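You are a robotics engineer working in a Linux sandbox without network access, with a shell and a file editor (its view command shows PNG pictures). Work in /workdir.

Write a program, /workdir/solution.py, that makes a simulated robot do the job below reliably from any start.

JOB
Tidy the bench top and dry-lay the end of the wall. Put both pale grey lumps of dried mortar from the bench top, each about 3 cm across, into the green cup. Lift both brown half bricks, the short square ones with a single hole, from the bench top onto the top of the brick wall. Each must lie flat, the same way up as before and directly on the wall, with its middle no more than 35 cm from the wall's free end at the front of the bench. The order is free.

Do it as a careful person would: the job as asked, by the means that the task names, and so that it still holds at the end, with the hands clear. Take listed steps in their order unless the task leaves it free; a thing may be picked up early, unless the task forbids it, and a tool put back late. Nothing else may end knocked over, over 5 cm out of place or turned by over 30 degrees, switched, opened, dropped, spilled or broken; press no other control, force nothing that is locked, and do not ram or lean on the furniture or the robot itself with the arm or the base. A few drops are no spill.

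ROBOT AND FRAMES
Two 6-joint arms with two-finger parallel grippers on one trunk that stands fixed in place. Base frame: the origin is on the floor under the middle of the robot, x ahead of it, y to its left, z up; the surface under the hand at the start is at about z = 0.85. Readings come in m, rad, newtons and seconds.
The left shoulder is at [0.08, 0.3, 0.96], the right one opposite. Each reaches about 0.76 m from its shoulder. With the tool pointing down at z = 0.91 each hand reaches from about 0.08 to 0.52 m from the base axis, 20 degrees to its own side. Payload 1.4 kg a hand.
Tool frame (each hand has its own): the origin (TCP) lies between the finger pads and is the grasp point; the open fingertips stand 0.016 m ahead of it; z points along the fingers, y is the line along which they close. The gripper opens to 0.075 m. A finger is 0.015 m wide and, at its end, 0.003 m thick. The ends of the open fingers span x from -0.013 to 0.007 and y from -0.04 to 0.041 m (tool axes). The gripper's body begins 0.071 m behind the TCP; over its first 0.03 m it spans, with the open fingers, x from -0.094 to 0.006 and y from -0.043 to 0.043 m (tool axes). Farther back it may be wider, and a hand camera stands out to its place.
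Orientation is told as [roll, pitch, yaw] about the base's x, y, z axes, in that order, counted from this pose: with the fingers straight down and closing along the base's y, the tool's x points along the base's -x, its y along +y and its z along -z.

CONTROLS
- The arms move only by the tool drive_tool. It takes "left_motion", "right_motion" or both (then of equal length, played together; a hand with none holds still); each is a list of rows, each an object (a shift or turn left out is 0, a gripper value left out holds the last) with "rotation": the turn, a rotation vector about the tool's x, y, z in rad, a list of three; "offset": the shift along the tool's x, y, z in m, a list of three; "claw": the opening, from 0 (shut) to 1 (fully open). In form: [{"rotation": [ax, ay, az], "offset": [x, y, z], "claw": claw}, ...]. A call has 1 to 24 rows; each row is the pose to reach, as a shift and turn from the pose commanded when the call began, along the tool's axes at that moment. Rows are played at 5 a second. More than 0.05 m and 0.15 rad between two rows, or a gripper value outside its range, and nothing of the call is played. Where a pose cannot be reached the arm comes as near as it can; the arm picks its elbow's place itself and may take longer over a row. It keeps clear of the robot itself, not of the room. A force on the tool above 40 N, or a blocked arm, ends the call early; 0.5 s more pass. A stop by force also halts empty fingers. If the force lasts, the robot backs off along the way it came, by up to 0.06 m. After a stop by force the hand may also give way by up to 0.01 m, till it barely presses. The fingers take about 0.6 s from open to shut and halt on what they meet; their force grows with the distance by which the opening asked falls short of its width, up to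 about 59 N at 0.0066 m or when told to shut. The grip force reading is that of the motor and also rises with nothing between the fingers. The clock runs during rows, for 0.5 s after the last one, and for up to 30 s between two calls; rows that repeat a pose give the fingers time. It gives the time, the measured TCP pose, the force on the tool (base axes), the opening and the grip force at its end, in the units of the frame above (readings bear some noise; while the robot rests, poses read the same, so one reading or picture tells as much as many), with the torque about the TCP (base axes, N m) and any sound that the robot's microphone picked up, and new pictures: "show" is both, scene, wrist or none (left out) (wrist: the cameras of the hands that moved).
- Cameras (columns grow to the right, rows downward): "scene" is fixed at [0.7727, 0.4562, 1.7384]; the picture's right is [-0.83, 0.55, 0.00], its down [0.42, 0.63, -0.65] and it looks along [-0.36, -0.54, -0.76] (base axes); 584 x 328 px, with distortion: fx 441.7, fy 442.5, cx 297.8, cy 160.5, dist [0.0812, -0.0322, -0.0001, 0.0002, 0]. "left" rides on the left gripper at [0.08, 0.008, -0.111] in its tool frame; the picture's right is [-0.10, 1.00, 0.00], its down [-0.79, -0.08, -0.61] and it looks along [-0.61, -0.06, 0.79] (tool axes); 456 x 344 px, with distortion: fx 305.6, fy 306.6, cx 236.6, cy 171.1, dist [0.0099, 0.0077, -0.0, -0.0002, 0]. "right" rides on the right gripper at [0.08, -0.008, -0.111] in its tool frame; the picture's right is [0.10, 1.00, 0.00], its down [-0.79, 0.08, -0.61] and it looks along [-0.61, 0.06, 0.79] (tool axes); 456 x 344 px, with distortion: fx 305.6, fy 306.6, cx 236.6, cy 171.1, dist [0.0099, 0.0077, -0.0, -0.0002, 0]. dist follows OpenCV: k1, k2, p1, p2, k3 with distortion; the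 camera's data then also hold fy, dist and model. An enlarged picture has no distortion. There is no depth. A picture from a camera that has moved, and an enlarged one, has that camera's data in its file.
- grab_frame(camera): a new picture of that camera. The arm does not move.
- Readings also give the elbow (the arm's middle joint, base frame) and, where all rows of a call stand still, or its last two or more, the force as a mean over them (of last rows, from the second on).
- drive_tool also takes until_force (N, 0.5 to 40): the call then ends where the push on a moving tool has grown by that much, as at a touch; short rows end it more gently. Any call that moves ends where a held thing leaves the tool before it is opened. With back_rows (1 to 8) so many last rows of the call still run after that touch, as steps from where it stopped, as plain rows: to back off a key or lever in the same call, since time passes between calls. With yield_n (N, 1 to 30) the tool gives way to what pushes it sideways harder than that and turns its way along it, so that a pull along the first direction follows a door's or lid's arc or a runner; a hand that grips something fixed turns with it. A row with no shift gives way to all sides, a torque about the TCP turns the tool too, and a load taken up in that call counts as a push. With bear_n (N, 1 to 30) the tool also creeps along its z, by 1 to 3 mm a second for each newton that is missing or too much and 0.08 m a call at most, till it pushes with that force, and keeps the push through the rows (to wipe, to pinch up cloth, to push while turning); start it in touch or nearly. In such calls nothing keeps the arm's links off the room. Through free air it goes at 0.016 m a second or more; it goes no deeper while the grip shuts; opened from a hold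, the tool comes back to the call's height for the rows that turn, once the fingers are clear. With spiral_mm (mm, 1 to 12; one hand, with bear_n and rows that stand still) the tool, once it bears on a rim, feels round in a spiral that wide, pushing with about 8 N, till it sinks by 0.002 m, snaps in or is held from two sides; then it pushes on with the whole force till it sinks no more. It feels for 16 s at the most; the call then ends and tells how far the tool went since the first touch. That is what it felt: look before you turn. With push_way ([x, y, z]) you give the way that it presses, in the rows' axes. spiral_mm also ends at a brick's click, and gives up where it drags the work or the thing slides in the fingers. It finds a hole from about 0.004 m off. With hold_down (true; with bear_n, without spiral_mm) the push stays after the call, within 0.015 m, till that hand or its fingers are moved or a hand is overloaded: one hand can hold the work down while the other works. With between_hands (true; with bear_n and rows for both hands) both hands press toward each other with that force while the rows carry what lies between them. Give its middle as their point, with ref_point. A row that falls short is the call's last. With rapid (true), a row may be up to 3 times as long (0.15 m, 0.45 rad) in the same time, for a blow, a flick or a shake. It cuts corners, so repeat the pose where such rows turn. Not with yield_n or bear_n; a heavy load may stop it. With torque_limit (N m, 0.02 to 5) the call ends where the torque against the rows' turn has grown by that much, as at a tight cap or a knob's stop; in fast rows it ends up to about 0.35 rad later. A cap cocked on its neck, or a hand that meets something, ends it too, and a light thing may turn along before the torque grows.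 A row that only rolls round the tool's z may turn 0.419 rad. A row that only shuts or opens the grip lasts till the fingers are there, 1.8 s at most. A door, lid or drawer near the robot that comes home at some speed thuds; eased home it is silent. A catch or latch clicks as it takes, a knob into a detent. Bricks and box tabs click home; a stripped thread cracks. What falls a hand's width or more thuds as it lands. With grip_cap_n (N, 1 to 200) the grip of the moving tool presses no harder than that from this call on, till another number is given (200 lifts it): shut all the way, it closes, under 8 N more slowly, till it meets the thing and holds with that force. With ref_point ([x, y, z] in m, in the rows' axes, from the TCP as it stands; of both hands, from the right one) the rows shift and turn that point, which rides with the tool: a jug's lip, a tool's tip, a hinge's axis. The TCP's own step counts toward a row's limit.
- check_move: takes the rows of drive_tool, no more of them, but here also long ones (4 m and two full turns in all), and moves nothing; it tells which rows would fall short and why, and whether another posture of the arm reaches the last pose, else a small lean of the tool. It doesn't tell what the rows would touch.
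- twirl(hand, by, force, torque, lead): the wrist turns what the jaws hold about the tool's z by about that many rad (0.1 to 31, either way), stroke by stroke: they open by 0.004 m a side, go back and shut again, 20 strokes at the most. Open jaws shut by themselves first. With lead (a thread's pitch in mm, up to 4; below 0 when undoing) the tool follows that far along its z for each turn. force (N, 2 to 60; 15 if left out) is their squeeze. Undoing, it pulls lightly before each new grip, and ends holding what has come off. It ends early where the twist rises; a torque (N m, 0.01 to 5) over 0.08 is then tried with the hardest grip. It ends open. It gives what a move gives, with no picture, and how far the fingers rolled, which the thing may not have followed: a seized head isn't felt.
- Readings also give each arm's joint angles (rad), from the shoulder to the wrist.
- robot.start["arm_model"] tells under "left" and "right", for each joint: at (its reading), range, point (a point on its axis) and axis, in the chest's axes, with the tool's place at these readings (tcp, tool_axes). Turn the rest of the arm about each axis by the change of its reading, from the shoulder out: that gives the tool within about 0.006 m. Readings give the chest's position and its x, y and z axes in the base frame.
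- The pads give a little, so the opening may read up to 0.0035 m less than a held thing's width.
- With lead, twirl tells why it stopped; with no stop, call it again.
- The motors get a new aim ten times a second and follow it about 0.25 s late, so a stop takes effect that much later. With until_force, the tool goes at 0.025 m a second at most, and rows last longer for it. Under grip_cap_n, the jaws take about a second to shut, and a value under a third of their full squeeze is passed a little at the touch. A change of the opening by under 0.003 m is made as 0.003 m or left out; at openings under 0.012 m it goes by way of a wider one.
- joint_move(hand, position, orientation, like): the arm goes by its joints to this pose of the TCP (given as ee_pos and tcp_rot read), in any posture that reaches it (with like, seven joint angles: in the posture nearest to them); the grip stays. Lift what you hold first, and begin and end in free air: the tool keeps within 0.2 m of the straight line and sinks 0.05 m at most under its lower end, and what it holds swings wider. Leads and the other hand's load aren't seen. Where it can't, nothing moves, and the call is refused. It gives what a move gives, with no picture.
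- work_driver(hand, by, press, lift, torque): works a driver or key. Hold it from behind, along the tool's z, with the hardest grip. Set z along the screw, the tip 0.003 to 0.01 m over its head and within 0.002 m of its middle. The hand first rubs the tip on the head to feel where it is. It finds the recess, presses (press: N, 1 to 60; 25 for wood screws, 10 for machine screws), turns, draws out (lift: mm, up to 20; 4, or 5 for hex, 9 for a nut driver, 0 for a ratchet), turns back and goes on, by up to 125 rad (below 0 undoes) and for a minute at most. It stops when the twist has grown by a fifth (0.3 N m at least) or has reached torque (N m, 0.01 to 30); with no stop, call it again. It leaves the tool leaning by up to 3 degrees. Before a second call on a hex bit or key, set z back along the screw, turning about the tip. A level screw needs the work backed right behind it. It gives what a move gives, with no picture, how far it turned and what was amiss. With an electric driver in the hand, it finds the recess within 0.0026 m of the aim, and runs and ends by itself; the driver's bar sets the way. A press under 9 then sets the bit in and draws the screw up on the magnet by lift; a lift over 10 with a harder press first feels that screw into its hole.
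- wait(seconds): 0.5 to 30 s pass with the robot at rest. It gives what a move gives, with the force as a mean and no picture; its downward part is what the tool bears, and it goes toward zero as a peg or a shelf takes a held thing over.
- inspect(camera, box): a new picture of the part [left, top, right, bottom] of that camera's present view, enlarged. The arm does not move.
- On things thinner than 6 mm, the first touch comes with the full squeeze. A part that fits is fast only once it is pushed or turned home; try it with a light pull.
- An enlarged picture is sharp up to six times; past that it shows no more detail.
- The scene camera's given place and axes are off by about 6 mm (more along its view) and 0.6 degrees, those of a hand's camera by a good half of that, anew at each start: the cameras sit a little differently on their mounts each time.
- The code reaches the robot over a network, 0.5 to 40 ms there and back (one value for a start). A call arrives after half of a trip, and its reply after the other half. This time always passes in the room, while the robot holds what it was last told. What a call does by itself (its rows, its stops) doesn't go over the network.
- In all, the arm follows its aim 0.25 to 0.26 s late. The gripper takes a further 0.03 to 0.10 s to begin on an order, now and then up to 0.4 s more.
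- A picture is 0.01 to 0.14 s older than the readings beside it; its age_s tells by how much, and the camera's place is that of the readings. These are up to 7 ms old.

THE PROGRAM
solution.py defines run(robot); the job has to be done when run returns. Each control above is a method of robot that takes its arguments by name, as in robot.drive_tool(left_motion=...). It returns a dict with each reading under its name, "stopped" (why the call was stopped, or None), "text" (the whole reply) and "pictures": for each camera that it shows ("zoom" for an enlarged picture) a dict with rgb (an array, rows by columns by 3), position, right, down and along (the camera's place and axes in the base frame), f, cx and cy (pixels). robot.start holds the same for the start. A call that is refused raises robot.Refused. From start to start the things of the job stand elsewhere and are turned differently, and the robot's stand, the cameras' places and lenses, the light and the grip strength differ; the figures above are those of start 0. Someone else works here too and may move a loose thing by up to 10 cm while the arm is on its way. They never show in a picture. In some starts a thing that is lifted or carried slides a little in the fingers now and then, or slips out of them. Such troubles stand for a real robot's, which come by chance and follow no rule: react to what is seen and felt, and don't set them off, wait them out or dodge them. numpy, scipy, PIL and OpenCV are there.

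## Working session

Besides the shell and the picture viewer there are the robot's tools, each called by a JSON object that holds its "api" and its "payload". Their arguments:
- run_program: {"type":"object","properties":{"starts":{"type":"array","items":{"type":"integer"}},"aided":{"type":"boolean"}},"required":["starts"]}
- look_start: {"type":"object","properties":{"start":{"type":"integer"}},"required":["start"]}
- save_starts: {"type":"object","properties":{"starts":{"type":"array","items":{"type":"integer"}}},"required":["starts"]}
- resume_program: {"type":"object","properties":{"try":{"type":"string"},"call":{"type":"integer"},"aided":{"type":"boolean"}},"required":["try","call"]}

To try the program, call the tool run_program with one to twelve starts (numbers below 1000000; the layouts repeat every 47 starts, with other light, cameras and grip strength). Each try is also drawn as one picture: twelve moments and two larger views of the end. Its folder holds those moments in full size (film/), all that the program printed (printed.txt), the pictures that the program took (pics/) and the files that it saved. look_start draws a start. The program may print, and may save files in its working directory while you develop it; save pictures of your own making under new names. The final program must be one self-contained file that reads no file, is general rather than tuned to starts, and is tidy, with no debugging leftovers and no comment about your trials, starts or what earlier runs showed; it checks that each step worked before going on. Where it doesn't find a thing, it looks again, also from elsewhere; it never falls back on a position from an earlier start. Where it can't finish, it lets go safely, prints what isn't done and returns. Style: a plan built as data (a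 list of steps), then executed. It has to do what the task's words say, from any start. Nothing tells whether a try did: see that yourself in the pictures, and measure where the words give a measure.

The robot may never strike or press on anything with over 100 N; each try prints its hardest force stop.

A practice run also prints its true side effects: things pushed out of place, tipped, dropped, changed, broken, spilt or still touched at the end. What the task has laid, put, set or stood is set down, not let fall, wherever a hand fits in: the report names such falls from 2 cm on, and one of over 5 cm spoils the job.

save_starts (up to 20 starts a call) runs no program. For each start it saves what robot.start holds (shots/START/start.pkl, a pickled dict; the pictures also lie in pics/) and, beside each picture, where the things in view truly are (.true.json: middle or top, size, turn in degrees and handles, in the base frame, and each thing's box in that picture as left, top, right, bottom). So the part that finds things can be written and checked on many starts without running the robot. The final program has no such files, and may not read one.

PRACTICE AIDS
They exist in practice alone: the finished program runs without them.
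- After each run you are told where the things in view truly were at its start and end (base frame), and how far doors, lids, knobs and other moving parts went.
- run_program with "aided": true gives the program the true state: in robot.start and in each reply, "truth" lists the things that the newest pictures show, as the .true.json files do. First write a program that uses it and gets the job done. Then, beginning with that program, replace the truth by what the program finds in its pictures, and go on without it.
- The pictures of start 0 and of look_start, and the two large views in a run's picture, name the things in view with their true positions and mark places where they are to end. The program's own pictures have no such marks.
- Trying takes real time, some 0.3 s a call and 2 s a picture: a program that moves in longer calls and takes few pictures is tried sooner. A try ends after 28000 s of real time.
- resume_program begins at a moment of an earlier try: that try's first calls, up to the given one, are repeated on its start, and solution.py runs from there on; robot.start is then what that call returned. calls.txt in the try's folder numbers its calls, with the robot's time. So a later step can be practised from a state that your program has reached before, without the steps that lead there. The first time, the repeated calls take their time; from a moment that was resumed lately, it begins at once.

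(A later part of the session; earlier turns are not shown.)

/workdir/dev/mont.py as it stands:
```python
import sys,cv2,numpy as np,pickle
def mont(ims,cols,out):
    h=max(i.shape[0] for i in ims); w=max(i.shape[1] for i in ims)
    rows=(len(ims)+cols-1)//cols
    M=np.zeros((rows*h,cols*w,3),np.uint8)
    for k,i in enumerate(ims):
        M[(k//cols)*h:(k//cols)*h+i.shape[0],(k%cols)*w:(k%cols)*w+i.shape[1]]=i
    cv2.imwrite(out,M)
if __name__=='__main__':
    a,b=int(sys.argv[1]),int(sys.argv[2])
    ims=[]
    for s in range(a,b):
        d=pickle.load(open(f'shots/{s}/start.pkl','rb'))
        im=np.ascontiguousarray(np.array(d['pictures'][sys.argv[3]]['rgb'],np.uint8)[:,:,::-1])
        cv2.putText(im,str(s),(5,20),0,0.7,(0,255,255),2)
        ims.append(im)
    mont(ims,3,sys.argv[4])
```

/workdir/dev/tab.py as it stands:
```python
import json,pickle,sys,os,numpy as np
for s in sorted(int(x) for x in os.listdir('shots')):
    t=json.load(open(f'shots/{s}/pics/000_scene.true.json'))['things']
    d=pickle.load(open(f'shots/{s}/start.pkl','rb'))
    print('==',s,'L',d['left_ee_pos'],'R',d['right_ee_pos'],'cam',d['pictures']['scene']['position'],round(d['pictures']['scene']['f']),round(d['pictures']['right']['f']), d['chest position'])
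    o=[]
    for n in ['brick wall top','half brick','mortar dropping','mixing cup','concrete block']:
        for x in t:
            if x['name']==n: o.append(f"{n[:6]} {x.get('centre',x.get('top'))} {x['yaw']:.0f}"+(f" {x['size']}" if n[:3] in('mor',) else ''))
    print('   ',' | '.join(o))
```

```bash
cd /workdir; cat > dev/base.py <<'E'
import numpy as np, cv2, pickle, time
from scipy.spatial.transform import Rotation as Rot
DOWN = np.diag([-1.0, 1.0, -1.0])
def rot_of(rpy): return Rot.from_euler('xyz', rpy).as_matrix() @ DOWN
def rpy_of(R): return Rot.from_matrix(R @ DOWN.T).as_euler('xyz')
def attitude(yaw, tilt): return Rot.from_euler('ZY', [yaw, -tilt]).as_matrix() @ DOWN
class Bot:
    def __init__(s, robot): s.r = robot; s.last = robot.start; s.log=[]
    def pose(s, h): return np.array(s.last[h+'_ee_pos']), rot_of(s.last[h+'_tcp_rot'])
    def note(s, h, tag=''):
        l=s.last
        print(tag, 't', l['time_s'], l[h+'_ee_pos'], np.round(np.degrees(l[h+'_tcp_rot']),1), 'F', l[h+'_wrist_force'], 'T', l[h+'_ft_torque'], 'w', l[h+'_grip_width'], l[h+'_grasp_force'], 'q', l[h+'_joint angles'], l['stopped'])
        s.log.append((tag,dict(l)))
    def go(s, h, p, R=None, claw=None, step=0.035, astep=0.12, hold=0, tag='', **kw):
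        p0, R0 = s.pose(h)
        if R is None: R = R0
        d = R0.T @ (np.array(p) - p0); rv = Rot.from_matrix(R0.T @ R).as_rotvec()
        n = int(max(1, np.ceil(np.linalg.norm(d)/step), np.ceil(np.linalg.norm(rv)/astep)))
        rows = [dict(offset=list(map(float,d*k/n)), rotation=list(map(float,rv*k/n))) for k in range(1, n+1)]
        rows += [dict(rows[-1]) for _ in range(hold)]
        if claw is not None:
            for r in rows: r['claw'] = claw
        s.last = s.r.drive_tool(**{h+'_motion': rows}, **kw)
        s.note(h, tag or f'go {np.round(p,4)}')
        return s.last
    def grip(s,h,c,n=3,**kw):
        s.last = s.r.drive_tool(**{h+'_motion': [dict(claw=c)]*n}, **kw); s.note(h,f'grip {c}'); return s.last
    def save(s): pickle.dump(s.log, open('log.pkl','wb'))
E
cat dev/base.py > solution.py; cat >> solution.py <<'E'
def run(robot):
    b = Bot(robot)
    print([a for a in dir(robot) if not a.startswith('_')])
    z = robot.inspect(camera='scene', box=[150,60,310,180]); print(z.keys(), z['text']); print({k:(v if k!='rgb' else v.shape) for k,v in z['pictures']['zoom'].items()})
    z = robot.inspect(camera='scene', box=[180,170,360,300]); print({k:(v if k!='rgb' else v.shape) for k,v in z['pictures']['zoom'].items()})
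    z = robot.inspect(camera='scene', box=[0,0,584,328]); print({k:(v if k!='rgb' else v.shape) for k,v in z['pictures']['zoom'].items()})
    p,R = b.pose('right')
    r=b.go('right', p+[0,0,0.12]); print(r['text'])
    r=b.go('right', [0.54,-0.30,1.0], attitude(0,np.radians(30)), show='both'); print(r['text']); print(r.get('truth'))
    z = robot.inspect(camera='right', box=[0,0,456,344]); print({k:(v if k!='rgb' else v.shape) for k,v in z['pictures']['zoom'].items()})
    z = robot.inspect(camera='scene', box=[140,40,280,150])
    r=b.go('right', [0.557,-0.34,0.95], attitude(0,np.radians(30)), show='wrist')
    r=b.go('right', [0.5,-0.34,1.05], attitude(0,np.radians(30)), show='wrist')
    r=b.go('right', [0.45,-0.47,1.05], attitude(0,np.radians(30)), show='both')
    r=b.go('right', [0.48,-0.1,1.05], attitude(0.4,np.radians(30)), show='both')
    r=b.go('right', [0.5,-0.11,0.93], attitude(0.4,np.radians(30)), show='both')
    b.grip('right',0, show='wrist')
    b.save()
E
python3 dev/tab.py | tail -40
```

```text
== 20 L [0.3978, 0.3032, 0.8852] R [0.3048, -0.3023, 0.8842] cam [ 1.0595 -0.2144  1.7512] 336 306 [0.0001, 0.0001, 0.9601]
    brick  [0.55, -0.391, 0.894] -90 | half b [0.572, -0.202, 0.878] -141 | half b [0.582, -0.058, 0.878] -111 | mortar [0.451, -0.015, 0.86] 89 [0.034, 0.026, 0.02] | mortar [0.586, 0.096, 0.858] -41 [0.027, 0.021, 0.016] | mixing [0.416, 0.175, 0.893] 98 | concre [0.715, 0.038, 0.878] -87
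== 21 L [0.3057, 0.2998, 0.8843] R [0.3881, -0.2234, 0.8829] cam [0.7332 0.4156 1.7927] 442 306 [-0.0001, 0.0001, 0.9601]
    half b [0.526, -0.195, 0.878] -56 | half b [0.513, -0.046, 0.878] 99 | mortar [0.383, 0.043, 0.86] -65 [0.034, 0.026, 0.02] | mortar [0.432, 0.095, 0.858] 148 [0.027, 0.021, 0.016] | mixing [0.474, 0.247, 0.893] -74 | concre [0.665, 0.046, 0.878] -87
== 22 L [0.3059, 0.2977, 0.8852] R [0.3985, -0.3005, 0.8847] cam [ 1.5311 -0.0586  1.762 ] 442 306 [-0.0001, 0.0001, 0.9599]
    brick  [0.5, -0.441, 0.894] -90 | half b [0.509, -0.275, 0.878] 95 | half b [0.558, -0.046, 0.878] 142 | mortar [0.399, -0.06, 0.86] -178 [0.034, 0.026, 0.02] | mortar [0.527, 0.178, 0.858] -94 [0.027, 0.021, 0.016] | mixing [0.485, 0.31, 0.893] 7 | concre [0.694, 0.03, 0.878] -87
== 23 L [0.4993, 0.3001, 0.8907] R [0.3067, -0.2951, 0.8867] cam [1.2469 0.1038 1.5558] 442 306 [-0.0, -0.0001, 0.9601]
    brick  [0.55, -0.441, 0.894] -90 | half b [0.405, -0.265, 0.878] -119 | half b [0.468, -0.094, 0.878] -158 | mortar [0.459, 0.014, 0.86] 158 [0.034, 0.026, 0.02] | mortar [0.478, 0.078, 0.858] -95 [0.027, 0.021, 0.016] | mixing [0.431, 0.261, 0.893] -102 | concre [0.65, 0.03, 0.878] -87
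== 24 L [0.3949, 0.2992, 0.8949] R [0.3964, -0.3031, 0.8844] cam [1.192  0.4254 1.5338] 442 306 [0.0001, -0.0001, 0.9598]
    brick  [0.65, -0.391, 0.894] -90 | half b [0.57, -0.227, 0.878] -161 | half b [0.586, 0.003, 0.878] 121 | mortar [0.543, 0.129, 0.86] -94 [0.034, 0.026, 0.02] | mortar [0.483, 0.179, 0.858] -10 [0.027, 0.021, 0.016] | mixing [0.567, 0.261, 0.893] -3 | concre [0.73, 0.08, 0.878] -87
== 25 L [0.3968, 0.3008, 0.8845] R [0.397, -0.2972, 0.8842] cam [1.1389 0.1361 1.8014] 442 306 [-0.0, 0.0001, 0.96]
    brick  [0.65, -0.391, 0.894] -90 | half b [0.655, -0.196, 0.878] -53 | half b [0.603, -0.041, 0.878] -107 | mortar [0.487, -0.068, 0.86] 22 [0.034, 0.026, 0.02] | mortar [0.576, 0.106, 0.858] -108 [0.027, 0.021, 0.016] | mixing [0.552, 0.325, 0.893] -92 | concre [0.739, 0.08, 0.878] -87
== 26 L [0.3062, 0.3002, 0.8852] R [0.3977, -0.3017, 0.8846] cam [1.0152 0.3113 1.7762] 442 306 [-0.0, -0.0, 0.96]
    brick  [0.65, -0.391, 0.894] -90 | half b [0.593, -0.149, 0.878] 73 | half b [0.613, 0.022, 0.878] 175 | mortar [0.471, 0.005, 0.86] -87 [0.034, 0.026, 0.02] | mortar [0.581, 0.128, 0.858] 118 [0.027, 0.021, 0.016] | mixing [0.509, 0.228, 0.893] 177
== 27 L [0.3976, 0.3007, 0.8861] R [0.388, -0.2239, 0.885] cam [ 1.202  -0.0986  1.5387] 442 306 [-0.0, -0.0, 0.9601]
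    brick  [0.5, -0.391, 0.894] -90 | half b [0.517, -0.214, 0.878] -133 | half b [0.506, -0.049, 0.878] 5 | mortar [0.389, -0.1, 0.86] 13 [0.034, 0.026, 0.02] | mortar [0.491, 0.069, 0.858] 158 [0.027, 0.021, 0.016] | mixing [0.393, 0.137, 0.893] 69 | concre [0.665, 0.035, 0.878] -87
== 28 L [0.3944, 0.3026, 0.8902] R [0.306, -0.3025, 0.8844] cam [0.8571 0.2958 1.8324] 436 306 [0.0, -0.0001, 0.96]
    brick  [0.55, -0.391, 0.894] -90 | half b [0.497, -0.187, 0.878] -166 | half b [0.511, -0.059, 0.878] 81 | mortar [0.416, -0.064, 0.86] -120 [0.034, 0.026, 0.02] | mortar [0.507, 0.171, 0.858] -178 [0.027, 0.021, 0.016] | mixing [0.554, 0.268, 0.893] -176 | concre [0.715, 0.049, 0.878] -87
== 29 L [0.4972, 0.3017, 0.888] R [0.3879, -0.2201, 0.8858] cam [ 1.214  -0.0491  1.5269] 442 306 [-0.0, -0.0, 0.96]
    brick  [0.5, -0.391, 0.894] -90 | half b [0.528, -0.155, 0.878] -171 | half b [0.396, -0.073, 0.878] -15 | mortar [0.464, 0.141, 0.86] -177 [0.034, 0.026, 0.02] | mortar [0.519, 0.07, 0.858] 167 [0.027, 0.021, 0.016] | mixing [0.397, 0.244, 0.893] -21 | concre [0.631, 0.08, 0.878] -87
== 47 L [0.3977, 0.3005, 0.8847] R [0.3977, -0.2978, 0.8844] cam [0.6137 0.4851 1.7756] 442 306 [0.0, 0.0002, 0.9599]
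    half b [0.557, -0.311, 0.878] -81 | half b [0.596, -0.13, 0.878] -90 | mortar [0.504, -0.114, 0.86] -133 [0.034, 0.026, 0.02] | mortar [0.452, 0.011, 0.858] -155 [0.027, 0.021, 0.016] | mixing [0.512, 0.122, 0.893] -149 | concre [0.711, -0.02, 0.878] -87
== 48 L [0.4984, 0.3005, 0.8875] R [0.3047, -0.3004, 0.8838] cam [1.4779 0.0928 1.7526] 442 306 [-0.0001, 0.0, 0.9602]
    brick  [0.5, -0.441, 0.894] -90 | half b [0.46, -0.254, 0.878] -74 | half b [0.421, -0.085, 0.878] -90 | mortar [0.332, 0.078, 0.86] 121 [0.034, 0.026, 0.02] | mortar [0.444, 0.038, 0.858] 65 [0.027, 0.021, 0.016] | mixing [0.42, 0.222, 0.893] 170 | concre [0.625, 0.03, 0.878] -87
== 49 L [0.3971, 0.2976, 0.8839] R [0.3969, -0.2998, 0.8839] cam [1.2304 0.1325 1.5938] 442 306 [-0.0, 0.0001, 0.9601]
    brick  [0.55, -0.491, 0.894] -90 | half b [0.596, -0.319, 0.878] -52 | half b [0.575, -0.126, 0.878] 4 | mortar [0.524, 0.039, 0.86] -80 [0.034, 0.026, 0.02] | mortar [0.582, 0.0, 0.858] 176 [0.027, 0.021, 0.016] | mixing [0.482, 0.157, 0.893] -88
== 50 L [0.3086, 0.3019, 0.8849] R [0.397, -0.3008, 0.8846] cam [0.801  0.497  1.7984] 442 306 [0.0, 0.0002, 0.9601]
    brick  [0.6, -0.441, 0.894] -90 | half b [0.539, -0.148, 0.878] 137 | half b [0.549, 0.013, 0.878] 92 | mortar [0.425, -0.087, 0.86] 79 [0.034, 0.026, 0.02] | mortar [0.494, 0.191, 0.858] -79 [0.027, 0.021, 0.016] | mixing [0.526, 0.287, 0.893] 16 | concre [0.671, 0.03, 0.878] -87
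== 51 L [0.4971, 0.2983, 0.8863] R [0.399, -0.3007, 0.885] cam [ 1.0568 -0.3593  1.7563] 292 306 [0.0001, -0.0, 0.9602]
    brick  [0.55, -0.441, 0.894] -90 | half b [0.591, -0.261, 0.878] 177 | half b [0.417, -0.124, 0.878] -32 | mortar [0.409, 0.042, 0.86] 170 [0.034, 0.026, 0.02] | mortar [0.517, 0.149, 0.858] 36 [0.027, 0.021, 0.016] | mixing [0.434, 0.283, 0.893] 98 | concre [0.61, 0.03, 0.878] -87
== 52 L [0.3976, 0.3012, 0.8854] R [0.3055, -0.3023, 0.8848] cam [0.7075 0.751  1.5476] 398 306 [0.0, -0.0001, 0.96]
    brick  [0.55, -0.391, 0.894] -90 | half b [0.525, -0.189, 0.878] -31 | half b [0.654, -0.03, 0.878] -90 | mortar [0.521, 0.206, 0.86] 92 [0.034, 0.026, 0.02] | mortar [0.529, 0.012, 0.858] 124 [0.027, 0.021, 0.016] | mixing [0.569, 0.318, 0.893] 160 | concre [0.769, 0.08, 0.878] -87
== 53 L [0.4997, 0.3004, 0.8902] R [0.3972, -0.3006, 0.8844] cam [ 1.5051 -0.0957  1.8251] 442 306 [-0.0, 0.0002, 0.96]
    brick  [0.55, -0.441, 0.894] -90 | half b [0.604, -0.245, 0.878] 131 | half b [0.411, -0.086, 0.878] 52 | mortar [0.388, 0.053, 0.86] -36 [0.034, 0.026, 0.02] | mortar [0.439, 0.074, 0.858] -111 [0.027, 0.021, 0.016] | mixing [0.437, 0.265, 0.893] 113 | concre [0.608, 0.03, 0.878] -87
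== 54 L [0.3966, 0.2999, 0.8851] R [0.3974, -0.3006, 0.8848] cam [0.9245 0.6596 1.5841] 442 306 [0.0001, 0.0, 0.9601]
    brick  [0.65, -0.391, 0.894] -90 | half b [0.611, -0.158, 0.878] 13 | half b [0.538, 0.015, 0.878] 34 | mortar [0.537, 0.117, 0.86] 122 [0.034, 0.026, 0.02] | mortar [0.651, 0.146, 0.858] -70 [0.027, 0.021, 0.016] | mixing [0.533, 0.293, 0.893] -12 | concre [0.734, 0.08, 0.878] -87
== 55 L [0.3966, 0.2997, 0.8854] R [0.3986, -0.3007, 0.8848] cam [1.0899 0.046  1.8308] 442 306 [0.0, -0.0, 0.96]
    brick  [0.65, -0.391, 0.894] -90 | half b [0.556, -0.212, 0.878] 116 | half b [0.708, -0.101, 0.878] 149 | mortar [0.54, -0.04, 0.86] -80 [0.034, 0.026, 0.02] | mortar [0.636, 0.073, 0.858] -178 [0.027, 0.021, 0.016] | mixing [0.588, 0.268, 0.893] 70 | concre [0.743, 0.08, 0.878] -87
== 56 L [0.3957, 0.3009, 0.8862] R [0.3978, -0.2985, 0.8851] cam [1.3266 0.1843 1.5113] 442 306 [0.0001, 0.0, 0.9599]
    brick  [0.65, -0.391, 0.894] -90 | half b [0.506, -0.18, 0.878] 162 | half b [0.553, -0.015, 0.878] -45 | mortar [0.601, 0.109, 0.86] -80 [0.034, 0.026, 0.02] | mortar [0.485, 0.141, 0.858] 162 [0.027, 0.021, 0.016] | mixing [0.577, 0.256, 0.893] -171 | concre [0.734, 0.08, 0.878] -87
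```

{"api": "run_program", "payload": {"starts": [0], "aided": true}}

```text
start 0: the program ran to its end; ended at 12 s after 13 calls; force stops 0; side effects: none; picture: runs/004_start0/film.png
truly, at the start (base frame, m): mortar dropping middle [0.504, -0.114, 0.86], turned -133.0 degrees; mixing cup middle [0.512, 0.122, 0.893], turned -149.0 degrees; mortar dropping middle [0.452, 0.011, 0.858], turned -155.0 degrees; half brick middle [0.557, -0.311, 0.878], turned -81.0 degrees; brick wall top top [0.5, -0.491, 0.894], turned -90.0 degrees; half brick middle [0.596, -0.13, 0.878], turned -90.0 degrees; mortared block middle [0.711, 0.235, 0.887], turned -88.0 degrees; face brick middle [0.711, 0.49, 0.878], turned -94.0 degrees; concrete block middle [0.711, -0.02, 0.878], turned -87.0 degrees
truly, at the end (base frame, m): mortar dropping middle [0.504, -0.114, 0.86], turned -133.0 degrees; mixing cup middle [0.512, 0.122, 0.893], turned -149.0 degrees; mortar dropping middle [0.452, 0.011, 0.858], turned -155.0 degrees; half brick middle [0.557, -0.311, 0.878], turned -81.0 degrees; brick wall top top [0.5, -0.491, 0.894], turned -90.0 degrees; half brick middle [0.596, -0.13, 0.878], turned -90.0 degrees; concrete block middle [0.711, -0.02, 0.878], turned -87.0 degrees; mortared block middle [0.711, 0.235, 0.887], turned -88.0 degrees; face brick middle [0.711, 0.49, 0.878], turned -94.0 degrees
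tilt': 0, 'foot_top_z': [0.85, 0.87]}, {'name': 'mixing cup', 'centre': [0.512, 0.122, 0.893], 'size': [0.104, 0.101, 0.085], 'yaw': -149.0, 'tilt': 0, 'foot_top_z': [0.85, 0.935]}, {'name': 'mortar dropping', 'centre': [0.452, 0.011, 0.858], 'size': [0.027, 0.021, 0.016], 'yaw': -155.0, 'tilt': 0, 'foot_top_z': [0.85, 0.866]}, {'name': 'half brick', 'centre': [0.557, -0.311, 0.878], 'size': [0.092, 0.092, 0.057], 'yaw': -81.0, 'tilt': 0, 'foot_top_z': [0.85, 0.907]}, {'name': 'brick wall top', 'top': [0.5, -0.491, 0.894], 'size': [0.092, 0.34], 'yaw': -90.0}, {'name': 'half brick', 'centre': [0.596, -0.13, 0.878], 'size': [0.092, 0.092, 0.057], 'yaw': -90.0, 'tilt': 0, 'foot_top_z': [0.85, 0.907]}, {'name': 'mortared block', 'centre': [0.711, 0.235, 0.887], 'size': [0.194, 0.092, 0.074], 'yaw': -88.0, 'tilt': 0, 'foot_top_z': [0.85, 0.924]}, {'name': 'concrete block', 'centre': [0.711, -0.02, 0.878], 'size': [0.194, 0.092, 0.057], 'yaw': -87.0, 'tilt': 0, 'foot_top_z': [0.85, 0.907]}, {'name': 'face brick', 'centre': [0.711, 0.49, 0.878], 'size': [0.194, 0.092, 0.057], 'yaw': -94.0, 'tilt': 0, 'foot_top_z': [0.85, 0.907]}]
{'position': array([ 0.4147, -0.307 ,  1.063 ]), 'right': array([-0.0876,  0.9949, -0.0502]), 'down': array([0.3672, 0.0791, 0.9268]), 'along': array([ 0.926 ,  0.0627, -0.3722]), 'f': 308.0, 'cx': 236.3, 'cy': 172.4, 'age_s': 0.029, 'rgb': (347, 456, 3)}
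go [ 0.557 -0.34   0.95 ] t 4.0 [0.5601, -0.3386, 0.9516] [ -0.3 -30.5  -0.4] F [-0.3, 0.7, 2.3] T [-0.03, 0.11, -0.07] w 0.075 0.0 q [-0.082, 0.583, 0.0, 1.227, 0.801, 1.538, -0.065] None
go [ 0.5  -0.34  1.05] t 5.3 [0.5017, -0.3431, 1.0366] [  0.2 -28.4   0. ] F [2.9, -0.2, -1.5] T [-0.02, -0.1, -0.04] w 0.075 0.1 q [-0.108, 0.412, 0.0, 1.129, 1.107, 1.517, -0.094] None
go [ 0.45 -0.47  1.05] t 6.7 [0.4495, -0.4704, 1.0492] [  0.1 -30.   -0.5] F [-2.4, 1.5, -2.7] T [-0.08, -0.04, -0.02] w 0.075 0.1 q [-0.459, 0.342, 0.0, 1.176, 1.143, 1.349, -0.398] None
go [ 0.48 -0.1   1.05] t 9.4 [0.4771, -0.101, 1.061] [ -0.4 -31.3  23.7] F [-10.8, -4.2, -6.7] T [0.04, -0.1, -0.08] w 0.075 0.1 q [0.452, 0.476, 0.0, 0.951, 1.169, 1.597, 0.033] None
go [ 0.5  -0.11  0.93] t 10.7 [0.4997, -0.1082, 0.9354] [ -0.4 -30.6  23. ] F [-6.9, -1.4, 0.5] T [-0.05, -0.08, -0.02] w 0.075 0.1 q [0.415, 0.49, 0.0, 1.433, 0.684, 1.585, 0.012] None
grip 0 t 12.2 [0.4991, -0.1086, 0.9325] [ -0.4 -30.2  22.9] F [-0.1, 0.5, 0.6] T [-0.04, 0.01, -0.03] w 0.0 45.8 q [0.415, 0.496, 0.0, 1.433, 0.684, 1.585, 0.012] None
```

```bash
cd /workdir/runs/004_start0; ls . pics film; cat calls.txt; cut -c1-600 printed.txt | head -70
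```

```text
.:
calls.txt
film
film.png
log.pkl
pics
printed.txt
solution.py

film:
00_0s.png
01_0s.png
02_3s.png
03_3s.png
04_7s.png
05_7s.png
06_9s.png
07_9s.png
08_11s.png
09_11s.png
10_12s.png
11_12s.png

pics:
000_left.json
000_left.png
000_right.json
000_right.png
000_scene.json
000_scene.png
001_zoom.json
001_zoom.png
002_zoom.json
002_zoom.png
003_zoom.json
003_zoom.png
005_right.json
005_right.png
005_scene.json
005_scene.png
006_zoom.json
006_zoom.png
007_zoom.json
007_zoom.png
008_right.json
008_right.png
009_right.json
009_right.png
010_right.json
010_right.png
010_scene.json
010_scene.png
011_right.json
011_right.png
011_scene.json
011_scene.png
012_right.json
012_right.png
012_scene.json
012_scene.png
013_right.json
013_right.png
1 0.0 s inspect
2 0.0 s inspect
3 0.0 s inspect
4 1.4 s drive_tool
5 2.9 s drive_tool
6 2.9 s inspect
7 2.9 s inspect
8 4.0 s drive_tool
9 5.3 s drive_tool
10 6.7 s drive_tool
11 9.4 s drive_tool
12 10.7 s drive_tool
13 12.2 s drive_tool
['Refused', 'start']
dict_keys(['stopped', 'text', '2.74 times; it has an f, cx and cy of its own', 'truth', 'pictures']) 2.74 times; it has an f, cx and cy of its own
{'position': array([0.7727, 0.4562, 1.7384]), 'right': array([-0.8347,  0.5507,  0.    ]), 'down': array([ 0.4172,  0.6323, -0.6528]), 'along': array([-0.3595, -0.5449, -0.7576]), 'f': 1211.5, 'cx': 476.1, 'cy': 273.9, 'age_s': 0.025, 'rgb': (327, 584, 3)}
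{'position': array([0.7727, 0.4562, 1.7384]), 'right': array([-0.8347,  0.5507,  0.    ]), 'down': array([ 0.4172,  0.6323, -0.6528]), 'along': array([-0.3595, -0.5449, -0.7576]), 'f': 1122.8, 'cx': 361.8, 'cy': -24.1, 'age_s': 0.035, 'rgb': (327, 584, 3)}
{'position': array([0.7727, 0.4562, 1.7384]), 'right': array([-0.8347,  0.5507,  0.    ]), 'down': array([ 0.4172,  0.6323, -0.6528]), 'along': array([-0.3595, -0.5449, -0.7576]), 'f': 446.2, 'cx': 297.4, 'cy': 160.1, 'age_s': 0.045, 'rgb': (327, 584, 3)}
go [ 0.3977 -0.2994  1.0045] t 1.4 [0.3954, -0.2987, 1.0014] [-0.3  0.1  0.6] F [-3.3, -1.1, -2.1] T [-0.03, -0.07, 0.01] w 0.075 0.1 q [0.007, 0.435, 0.0, 1.208, 1.501, 1.576, -0.003] None
time_s: 1.4
left_ee_pos: [0.3975, 0.2969, 0.8855]
left_tcp_rot: [-0.007, -0.005, -0.011]
left_wrist_force: [-0.8, -0.5, 1.0]
left_ft_torque: [0.0, 0.01, -0.01]
left_grip_width: 0.075
left_grasp_force: 0.1
left_joint angles: [0.005, 0.464, 0.0, 1.628, 1.045, 1.564, -0.005]
left_elbow: [0.1981, 0.2991, 1.1962]
right_ee_pos: [0.3954, -0.2987, 1.0014]
right_tcp_rot: [-0.005, 0.001, 0.011]
right_wrist_force: [-3.3, -1.1, -2.1]
right_ft_torque: [-0.03, -0.07, 0.01]
right_grip_width: 0.075
right_grasp_force: 0.1
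right_joint angles: [0.007, 0.435, 0.0, 1.208, 1.501, 1.576, -0.003]
right_elbow: [0.191, -0.2992, 1.199]
right joints allow a turn about the tool's z of: [2.094, -2.094]
chest position: [-0.0, 0.0001, 0.96]
chest axes: [[1.0, 0.0, 0.0], [0.0, 1.0, 0.0], [0.0, 0.0, 1.0]]
go [ 0.54 -0.3   1.  ] t 2.9 [0.5396, -0.2986, 1.0082] [  0.1 -30.5   0.2] F [-8.1, 1.5, -3.1] T [-0.01, 0.03, -0.06] w 0.075 0.0 q [0.002, 0.504, 0.0, 1.121, 0.983, 1.569, 0.0] None
time_s: 2.9
left_ee_pos: [0.3975, 0.2968, 0.8855]
left_tcp_rot: [-0.007, -0.005, -0.011]
left_wrist_force: [0.6, -0.3, 0.4]
left_ft_torque: [0.0, 0.0, 0.01]
left_grip_width: 0.075
left_grasp_force: 0.1
left_joint angles: [0.005, 0.464, 0.0, 1.628, 1.045, 1.564, -0.005]
left_elbow: [0.1981, 0.2991, 1.1962]
right_ee_pos: [0.5396, -0.2986, 1.0082]
right_tcp_rot: [0.002, -0.532, 0.004]
right_wrist_force: [-8.1, 1.5, -3.1]
right_ft_torque: [-0.01, 0.03, -0.06]
right_grip_width: 0.075
right_grasp_force: 0.0
right_joint angles: [0.002, 0.504, 0.0, 1.121, 0.983, 1.569, 0.0]
right_elbow: [0.208, -0.2999, 1.1911]
right joints allow a turn about the tool's z of: [2.094, -2.094]
chest position: [-0.0, 0.0001, 0.96]
chest axes: [[1.0, 0.0, 0.0], [0.0, 1.0, 0.0], [0.0, 0.0, 1.0]]
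[{'name': 'mortar dropping', 'centre': [0.504, -0.114, 0.86], 'size': [0.034, 0.026, 0.02], 'yaw': -133.0, 'tilt': 0, 'foot_top_z': [0.85, 0.87]}, {'name': 'mixing cup', 'centre': [0.512, 0.122, 0.893], 'size': [0.104, 0.101, 0.085], 'yaw': -149.0, 'tilt': 0, 'foot_top_z': [0.85, 0.935]}, {'name': 'mortar dropping', 'centre': [0.452, 0.011, 0.858], 'size': [0.027, 0.021, 0.016], 'yaw': -155.0, 'tilt': 0, 'foot_top_z': [0.85, 0.866]}, {'name': 'half brick', 'centre': [0.557, -0.311, 0.878], 'size': [0.092, 0.092, 0.057], 'yaw': -81.0, 'tilt': 0, 'foot_top_z': [0.85, 0.907]}, {'name': 'brick wal
{'position': array([ 0.4147, -0.307 ,  1.063 ]), 'right': array([-0.0876,  0.9949, -0.0502]), 'down': array([0.3672, 0.0791, 0.9268]), 'along': array([ 0.926 ,  0.0627, -0.3722]), 'f': 308.0, 'cx': 236.3, 'cy': 172.4, 'age_s': 0.029, 'rgb': (347, 456, 3)}
go [ 0.557 -0.34   0.95 ] t 4.0 [0.5601, -0.3386, 0.9516] [ -0.3 -30.5  -0.4] F [-0.3, 0.7, 2.3] T [-0.03, 0.11, -0.07] w 0.075 0.0 q [-0.082, 0.583, 0.0, 1.227, 0.801, 1.538, -0.065] None
go [ 0.5  -0.34  1.05] t 5.3 [0.5017, -0.3431, 1.0366] [  0.2 -28.4   0. ] F [2.9, -0.2, -1.5] T [-0.02, -0.1, -0.04] w 0.075 0.1 q [-0.108, 0.412, 0.0, 1.129, 1.107, 1.517, -0.094] None
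go [ 0.45 -0.47  1.05] t 6.7 [0.4495, -0.4704, 1.0492] [  0.1 -30.   -0.5] F [-2.4, 1.5, -2.7] T [-0.08, -0.04, -0.02] w 0.075 0.1 q [-0.459, 0.342, 0.0, 1.176, 1.143, 1.349, -0.398] None
go [ 0.48 -0.1   1.05] t 9.4 [0.4771, -0.101, 1.061] [ -0.4 -31.3  23.7] F [-10.8, -4.2, -6.7] T [0.04, -0.1, -0.08] w 0.075 0.1 q [0.452, 0.476, 0.0, 0.951, 1.169, 1.597, 0.033] None
go [ 0.5  -0.11  0.93] t 10.7 [0.4997, -0.1082, 0.9354] [ -0.4 -30.6  23. ] F [-6.9, -1.4, 0.5] T [-0.05, -0.08, -0.02] w 0.075 0.1 q [0.415, 0.49, 0.0, 1.433, 0.684, 1.585, 0.012] None
grip 0 t 12.2 [0.4991, -0.1086, 0.9325] [ -0.4 -30.2  22.9] F [-0.1, 0.5, 0.6] T [-0.04, 0.01, -0.03] w 0.0 45.8 q [0.415, 0.496, 0.0, 1.433, 0.684, 1.585, 0.012] None
```

View /workdir/runs/004_start0/film.png

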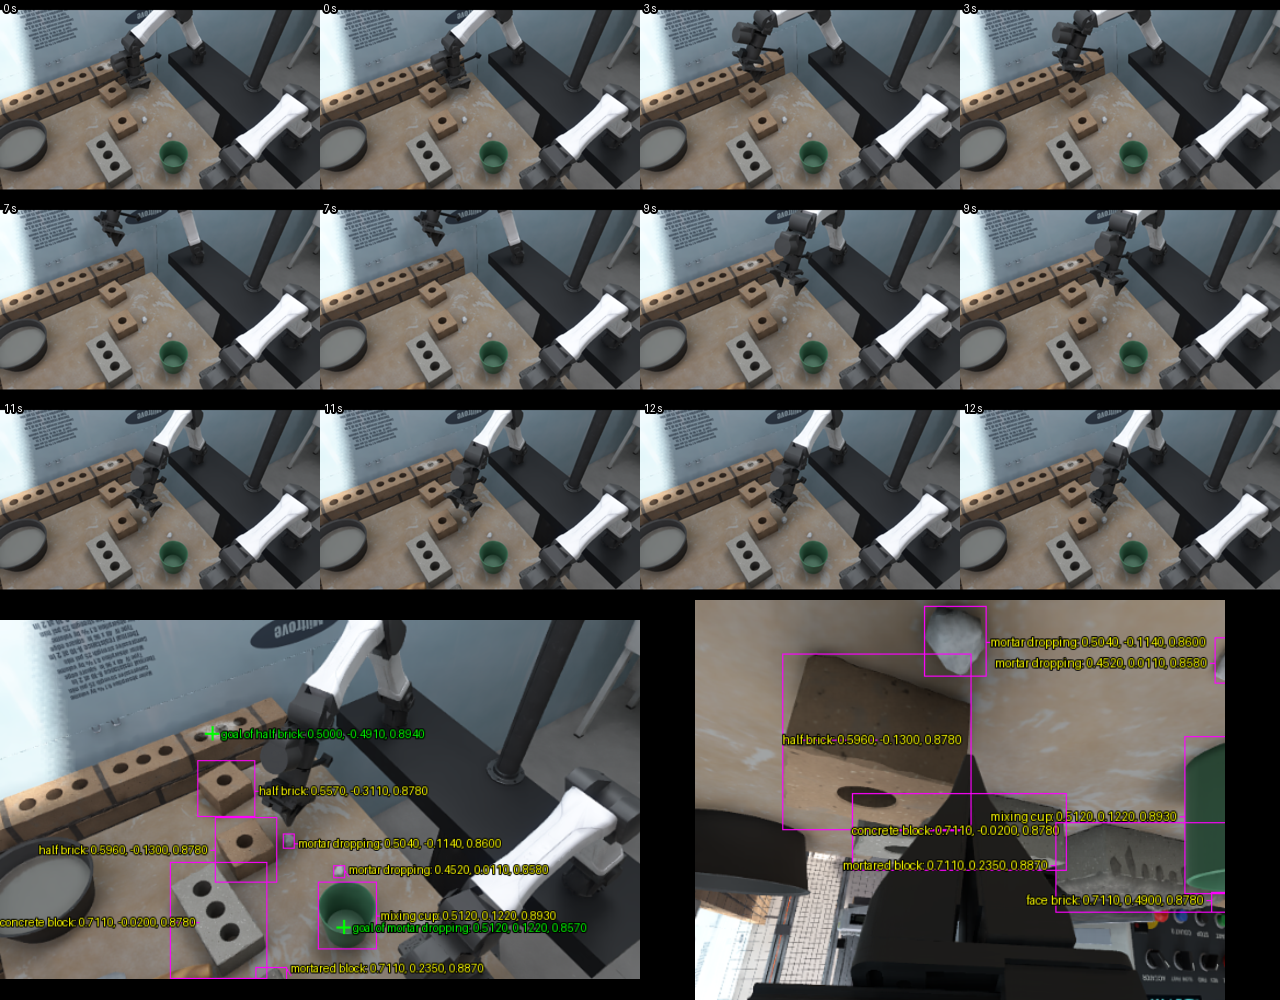

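```bash
cd /workdir; cat > dev/mp.py <<'E'
import sys,cv2,glob,os
sys.path.insert(0,'/workdir/dev')
from mont import mont
cols=int(sys.argv[1]); ims=[]
for f in sys.argv[2:]:
    im=cv2.imread(f); cv2.putText(im,os.path.basename(f)[:-4],(5,15),0,0.5,(0,255,255),1); ims.append(im)
mont(ims,cols,'/workdir/dev/m.png')
E
cd runs/004_start0/pics; python3 /workdir/dev/mp.py 3 001_zoom.png 002_zoom.png 007_zoom.png 005_right.png 008_right.png 009_right.png 010_right.png 011_right.png 010_scene.png
```

```text
(no output)
```

View /workdir/dev/m.png

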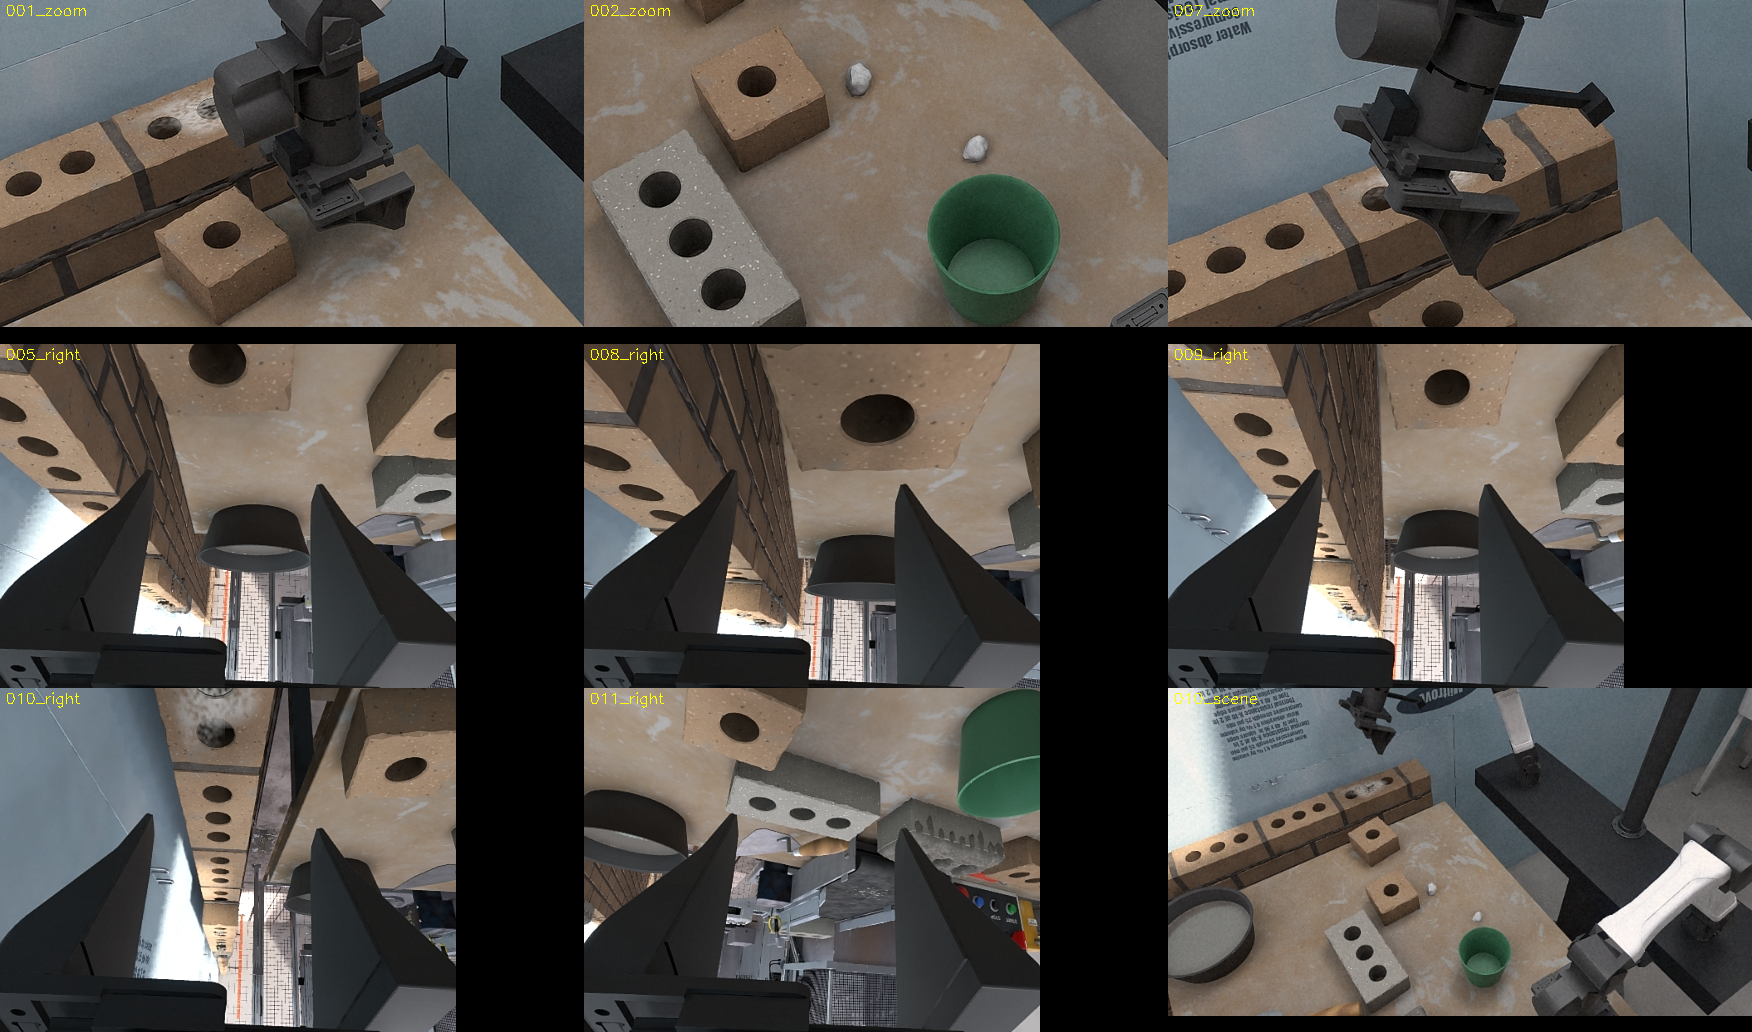

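```bash
cd /workdir; cat dev/base.py > solution.py; cat >> solution.py <<'E'
def proj(pic, P):
    d = np.atleast_2d(P) - pic['position']
    z = d@pic['along']; x = d@pic['right']/z; y = d@pic['down']/z
    k = pic.get('dist', np.zeros(5)); r2 = x*x+y*y; g = 1+k[0]*r2+k[1]*r2*r2
    return np.c_[pic['cx']+pic['f']*x*g, pic['cy']+pic.get('fy',pic['f'])*y*g]
def run(robot):
    b = Bot(robot)
    sc = robot.start['pictures']['scene']; C = sc['position']
    def zoom(h, half=0.11):
        p,R = b.pose(h)
        c = p + R@[-0.01,0,-0.06]
        u = proj(sc,c)[0]; r = half*sc['f']/np.linalg.norm(c-C)
        z = robot.inspect(camera='scene', box=[int(u[0]-r),int(u[1]-r),int(u[0]+r),int(u[1]+r)])
        b.log.append(('zoom',dict(b.last, pictures=z['pictures'])))
    p,R = b.pose('left')
    b.go('left', p+[0,0,0.12])
    b.go('left', [0.3,0.4,1.05], attitude(0.5,0.5))
    p,R = b.pose('right')
    b.go('right', p+[0,0,0.12])
    P = np.array([0.5,-0.1,1.05])
    y = (C-P)/np.linalg.norm(C-P)
    z = np.array([1,0,-0.6]); z = z-y*(y@z); z/=np.linalg.norm(z)
    R = np.c_[np.cross(y,z),y,z]
    b.go('right', P, R); b.grip('right',0.0); zoom('right'); zoom('right',0.2)
    R2 = R@Rot.from_euler('z',np.pi/2).as_matrix()
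    b.go('right', P, R2); zoom('right'); b.grip('right',0.33); zoom('right'); b.grip('right',1.0); zoom('right'); zoom('right',0.2)
    b.go('right', P, R)
    b.go('right', [0.3,-0.25,1.1], attitude(0,0.6))
    for c in ([0.55,-0.391,0.894],[0.7,-0.391,0.894],[0.611,-0.158,0.89],[0.533,0.293,0.9],[0.537,0.117,0.86]):
        u = proj(sc,c)[0]; r=28
        z = robot.inspect(camera='scene', box=[int(u[0]-r),int(u[1]-r),int(u[0]+r),int(u[1]+r)])
        b.log.append(('zoomw',dict(b.last, pictures=z['pictures'])))
    b.save()
E
```

```text
(no output)
```

{"api": "run_program", "payload": {"starts": [7], "aided": true}}

```text
start 7: the program ran to its end; ended at 20 s after 21 calls; force stops 0; side effects: none; picture: runs/005_start7/film.png
truly, at the start (base frame, m): mortar dropping middle [0.537, 0.117, 0.86], turned 122.0 degrees; mixing cup middle [0.533, 0.293, 0.893], turned -12.0 degrees; mortar dropping middle [0.651, 0.146, 0.858], turned -70.0 degrees; half brick middle [0.611, -0.158, 0.878], turned 13.0 degrees; brick wall top top [0.65, -0.391, 0.894], turned -90.0 degrees; half brick middle [0.538, 0.015, 0.878], turned 34.0 degrees; mortared block middle [0.734, 0.335, 0.887], turned -88.0 degrees; concrete block middle [0.734, 0.08, 0.878], turned -87.0 degrees
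truly, at the end (base frame, m): mortar dropping middle [0.537, 0.117, 0.86], turned 122.0 degrees; mixing cup middle [0.533, 0.293, 0.893], turned -12.0 degrees; mortar dropping middle [0.651, 0.146, 0.858], turned -70.0 degrees; half brick middle [0.611, -0.158, 0.878], turned 13.0 degrees; brick wall top top [0.65, -0.391, 0.894], turned -90.0 degrees; half brick middle [0.538, 0.015, 0.878], turned 34.0 degrees
go [0.3968 0.3003 1.0055] t 1.4 [0.3954, 0.2986, 1.0044] [ 0.4  0.3 -0.6] F [-2.9, 0.6, -2.2] T [-0.01, -0.09, 0.0] w 0.0751 0.1 q [0.009, 0.442, 0.0, 1.187, 1.518, 1.578, -0.002] None
go [0.3  0.4  1.05] t 3.1 [0.3005, 0.4023, 1.0504] [  0.  -28.7  28.7] F [2.8, 0.7, 4.6] T [0.03, 0.08, 0.05] w 0.0751 0.1 q [-0.384, -0.297, 0.0, 1.826, 1.115, 1.627, 0.103] None
go [ 0.3973 -0.3007  1.0048] t 4.5 [0.3975, -0.3007, 1.003] [ 0.4 -0.5  0. ] F [-5.4, -1.0, -3.1] T [0.02, -0.06, -0.04] w 0.0751 0.1 q [-0.005, 0.435, 0.0, 1.201, 1.499, 1.564, -0.005] None
go [ 0.5  -0.1   1.05] t 7.2 [0.5005, -0.1018, 1.0553] [ 57.7 -44.4 -53.5] F [3.7, 1.6, 2.1] T [-0.05, 0.11, -0.03] w 0.0751 0.1 q [0.422, 0.01, 0.0, 1.983, -0.024, 1.756, 0.791] None
grip 0.0 t 8.7 [0.4999, -0.1015, 1.0535] [ 57.5 -44.3 -53.6] F [-0.4, -0.6, 0.7] T [-0.02, 0.01, -0.02] w 0.0 44.1 q [0.426, 0.01, 0.0, 1.986, -0.024, 1.763, 0.794] None
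go [ 0.5  -0.1   1.05] t 11.8 [0.5022, -0.1003, 1.0486] [ 65.7  21.4 -86.6] F [1.5, 0.8, 1.0] T [-0.07, 0.03, 0.01] w 0.0 43.8 q [0.4, 0.0, 0.0, 2.215, -0.246, 1.735, 2.046] None
grip 0.33 t 13.2 [0.5019, -0.1003, 1.0484] [ 66.   21.7 -86.6] F [2.3, -0.8, 0.6] T [0.01, 0.02, 0.02] w 0.0252 0.2 q [0.401, 0.0, 0.0, 2.222, -0.258, 1.735, 2.051] None
grip 1.0 t 14.8 [0.5018, -0.1002, 1.0484] [ 66.   21.8 -86.6] F [0.7, 0.2, -0.2] T [-0.02, -0.02, 0.02] w 0.0748 0.1 q [0.401, 0.0, 0.0, 2.222, -0.258, 1.737, 2.053] None
go [ 0.5  -0.1   1.05] t 17.6 [0.4987, -0.1007, 1.0517] [ 59.2 -44.2 -54.5] F [-2.9, -1.9, -0.1] T [0.06, 0.0, 0.0] w 0.0748 0.1 q [0.426, 0.003, 0.0, 2.019, -0.07, 1.756, 0.798] None
go [ 0.3  -0.25  1.1 ] t 19.7 [0.3004, -0.2438, 1.0987] [  0.  -33.6  -0.1] F [1.9, 0.8, 0.8] T [0.1, -0.08, 0.04] w 0.0748 0.0 q [0.295, -0.349, 0.0, 1.682, 1.243, 1.733, 0.25] None
```

```bash
cd /workdir; cat > dev/a1.py <<'E'
import sys; sys.path.insert(0,'dev')
from base import *
from mont import mont
log=pickle.load(open('runs/005_start7/log.pkl','rb'))
def proj(pic, P):
    d = np.atleast_2d(P) - pic['position']
    z = d@pic['along']; x = d@pic['right']/z; y = d@pic['down']/z
    return np.c_[pic['cx']+pic['f']*x, pic['cy']+pic['f']*y]
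ims=[];k=0
for tag,l in log:
    if tag=='zoom':
        pic=l['pictures']['zoom']; p=np.array(l['right_ee_pos']); R=rot_of(l['right_tcp_rot'])
        s=0.0005 if k not in(1,5) else 0.0008
        a,b=np.meshgrid(np.arange(-280,280)*s,np.arange(-420,80)*s)
        T=np.stack([a,0*a,b],-1) if k<2 else np.stack([0*a,a,b],-1)
        uv=proj(pic,p+T.reshape(-1,3)@R.T).reshape(*a.shape,2).astype(np.float32)
        im=cv2.remap(pic['rgb'][:,:,::-1].copy(),uv[...,0],uv[...,1],cv2.INTER_CUBIC)
        im=(255*(im/255.)**0.6).astype(np.uint8)
        for g in range(-20,21):
            q=int(round(g*0.02/s))
            for gg in range(-20,21):
                cv2.circle(im,(280+q,420+int(round(gg*0.02/s))),1,(0,0,255) if g==0 or gg==0 else (0,255,255),-1)
        ims.append(im);k+=1
mont(ims,3,'dev/m.png')
mont([l['pictures']['zoom']['rgb'][:,:,::-1] for t,l in log if t=='zoomw'],3,'dev/m2.png')
E
python3 dev/a1.py
```

```text
(no output)
```

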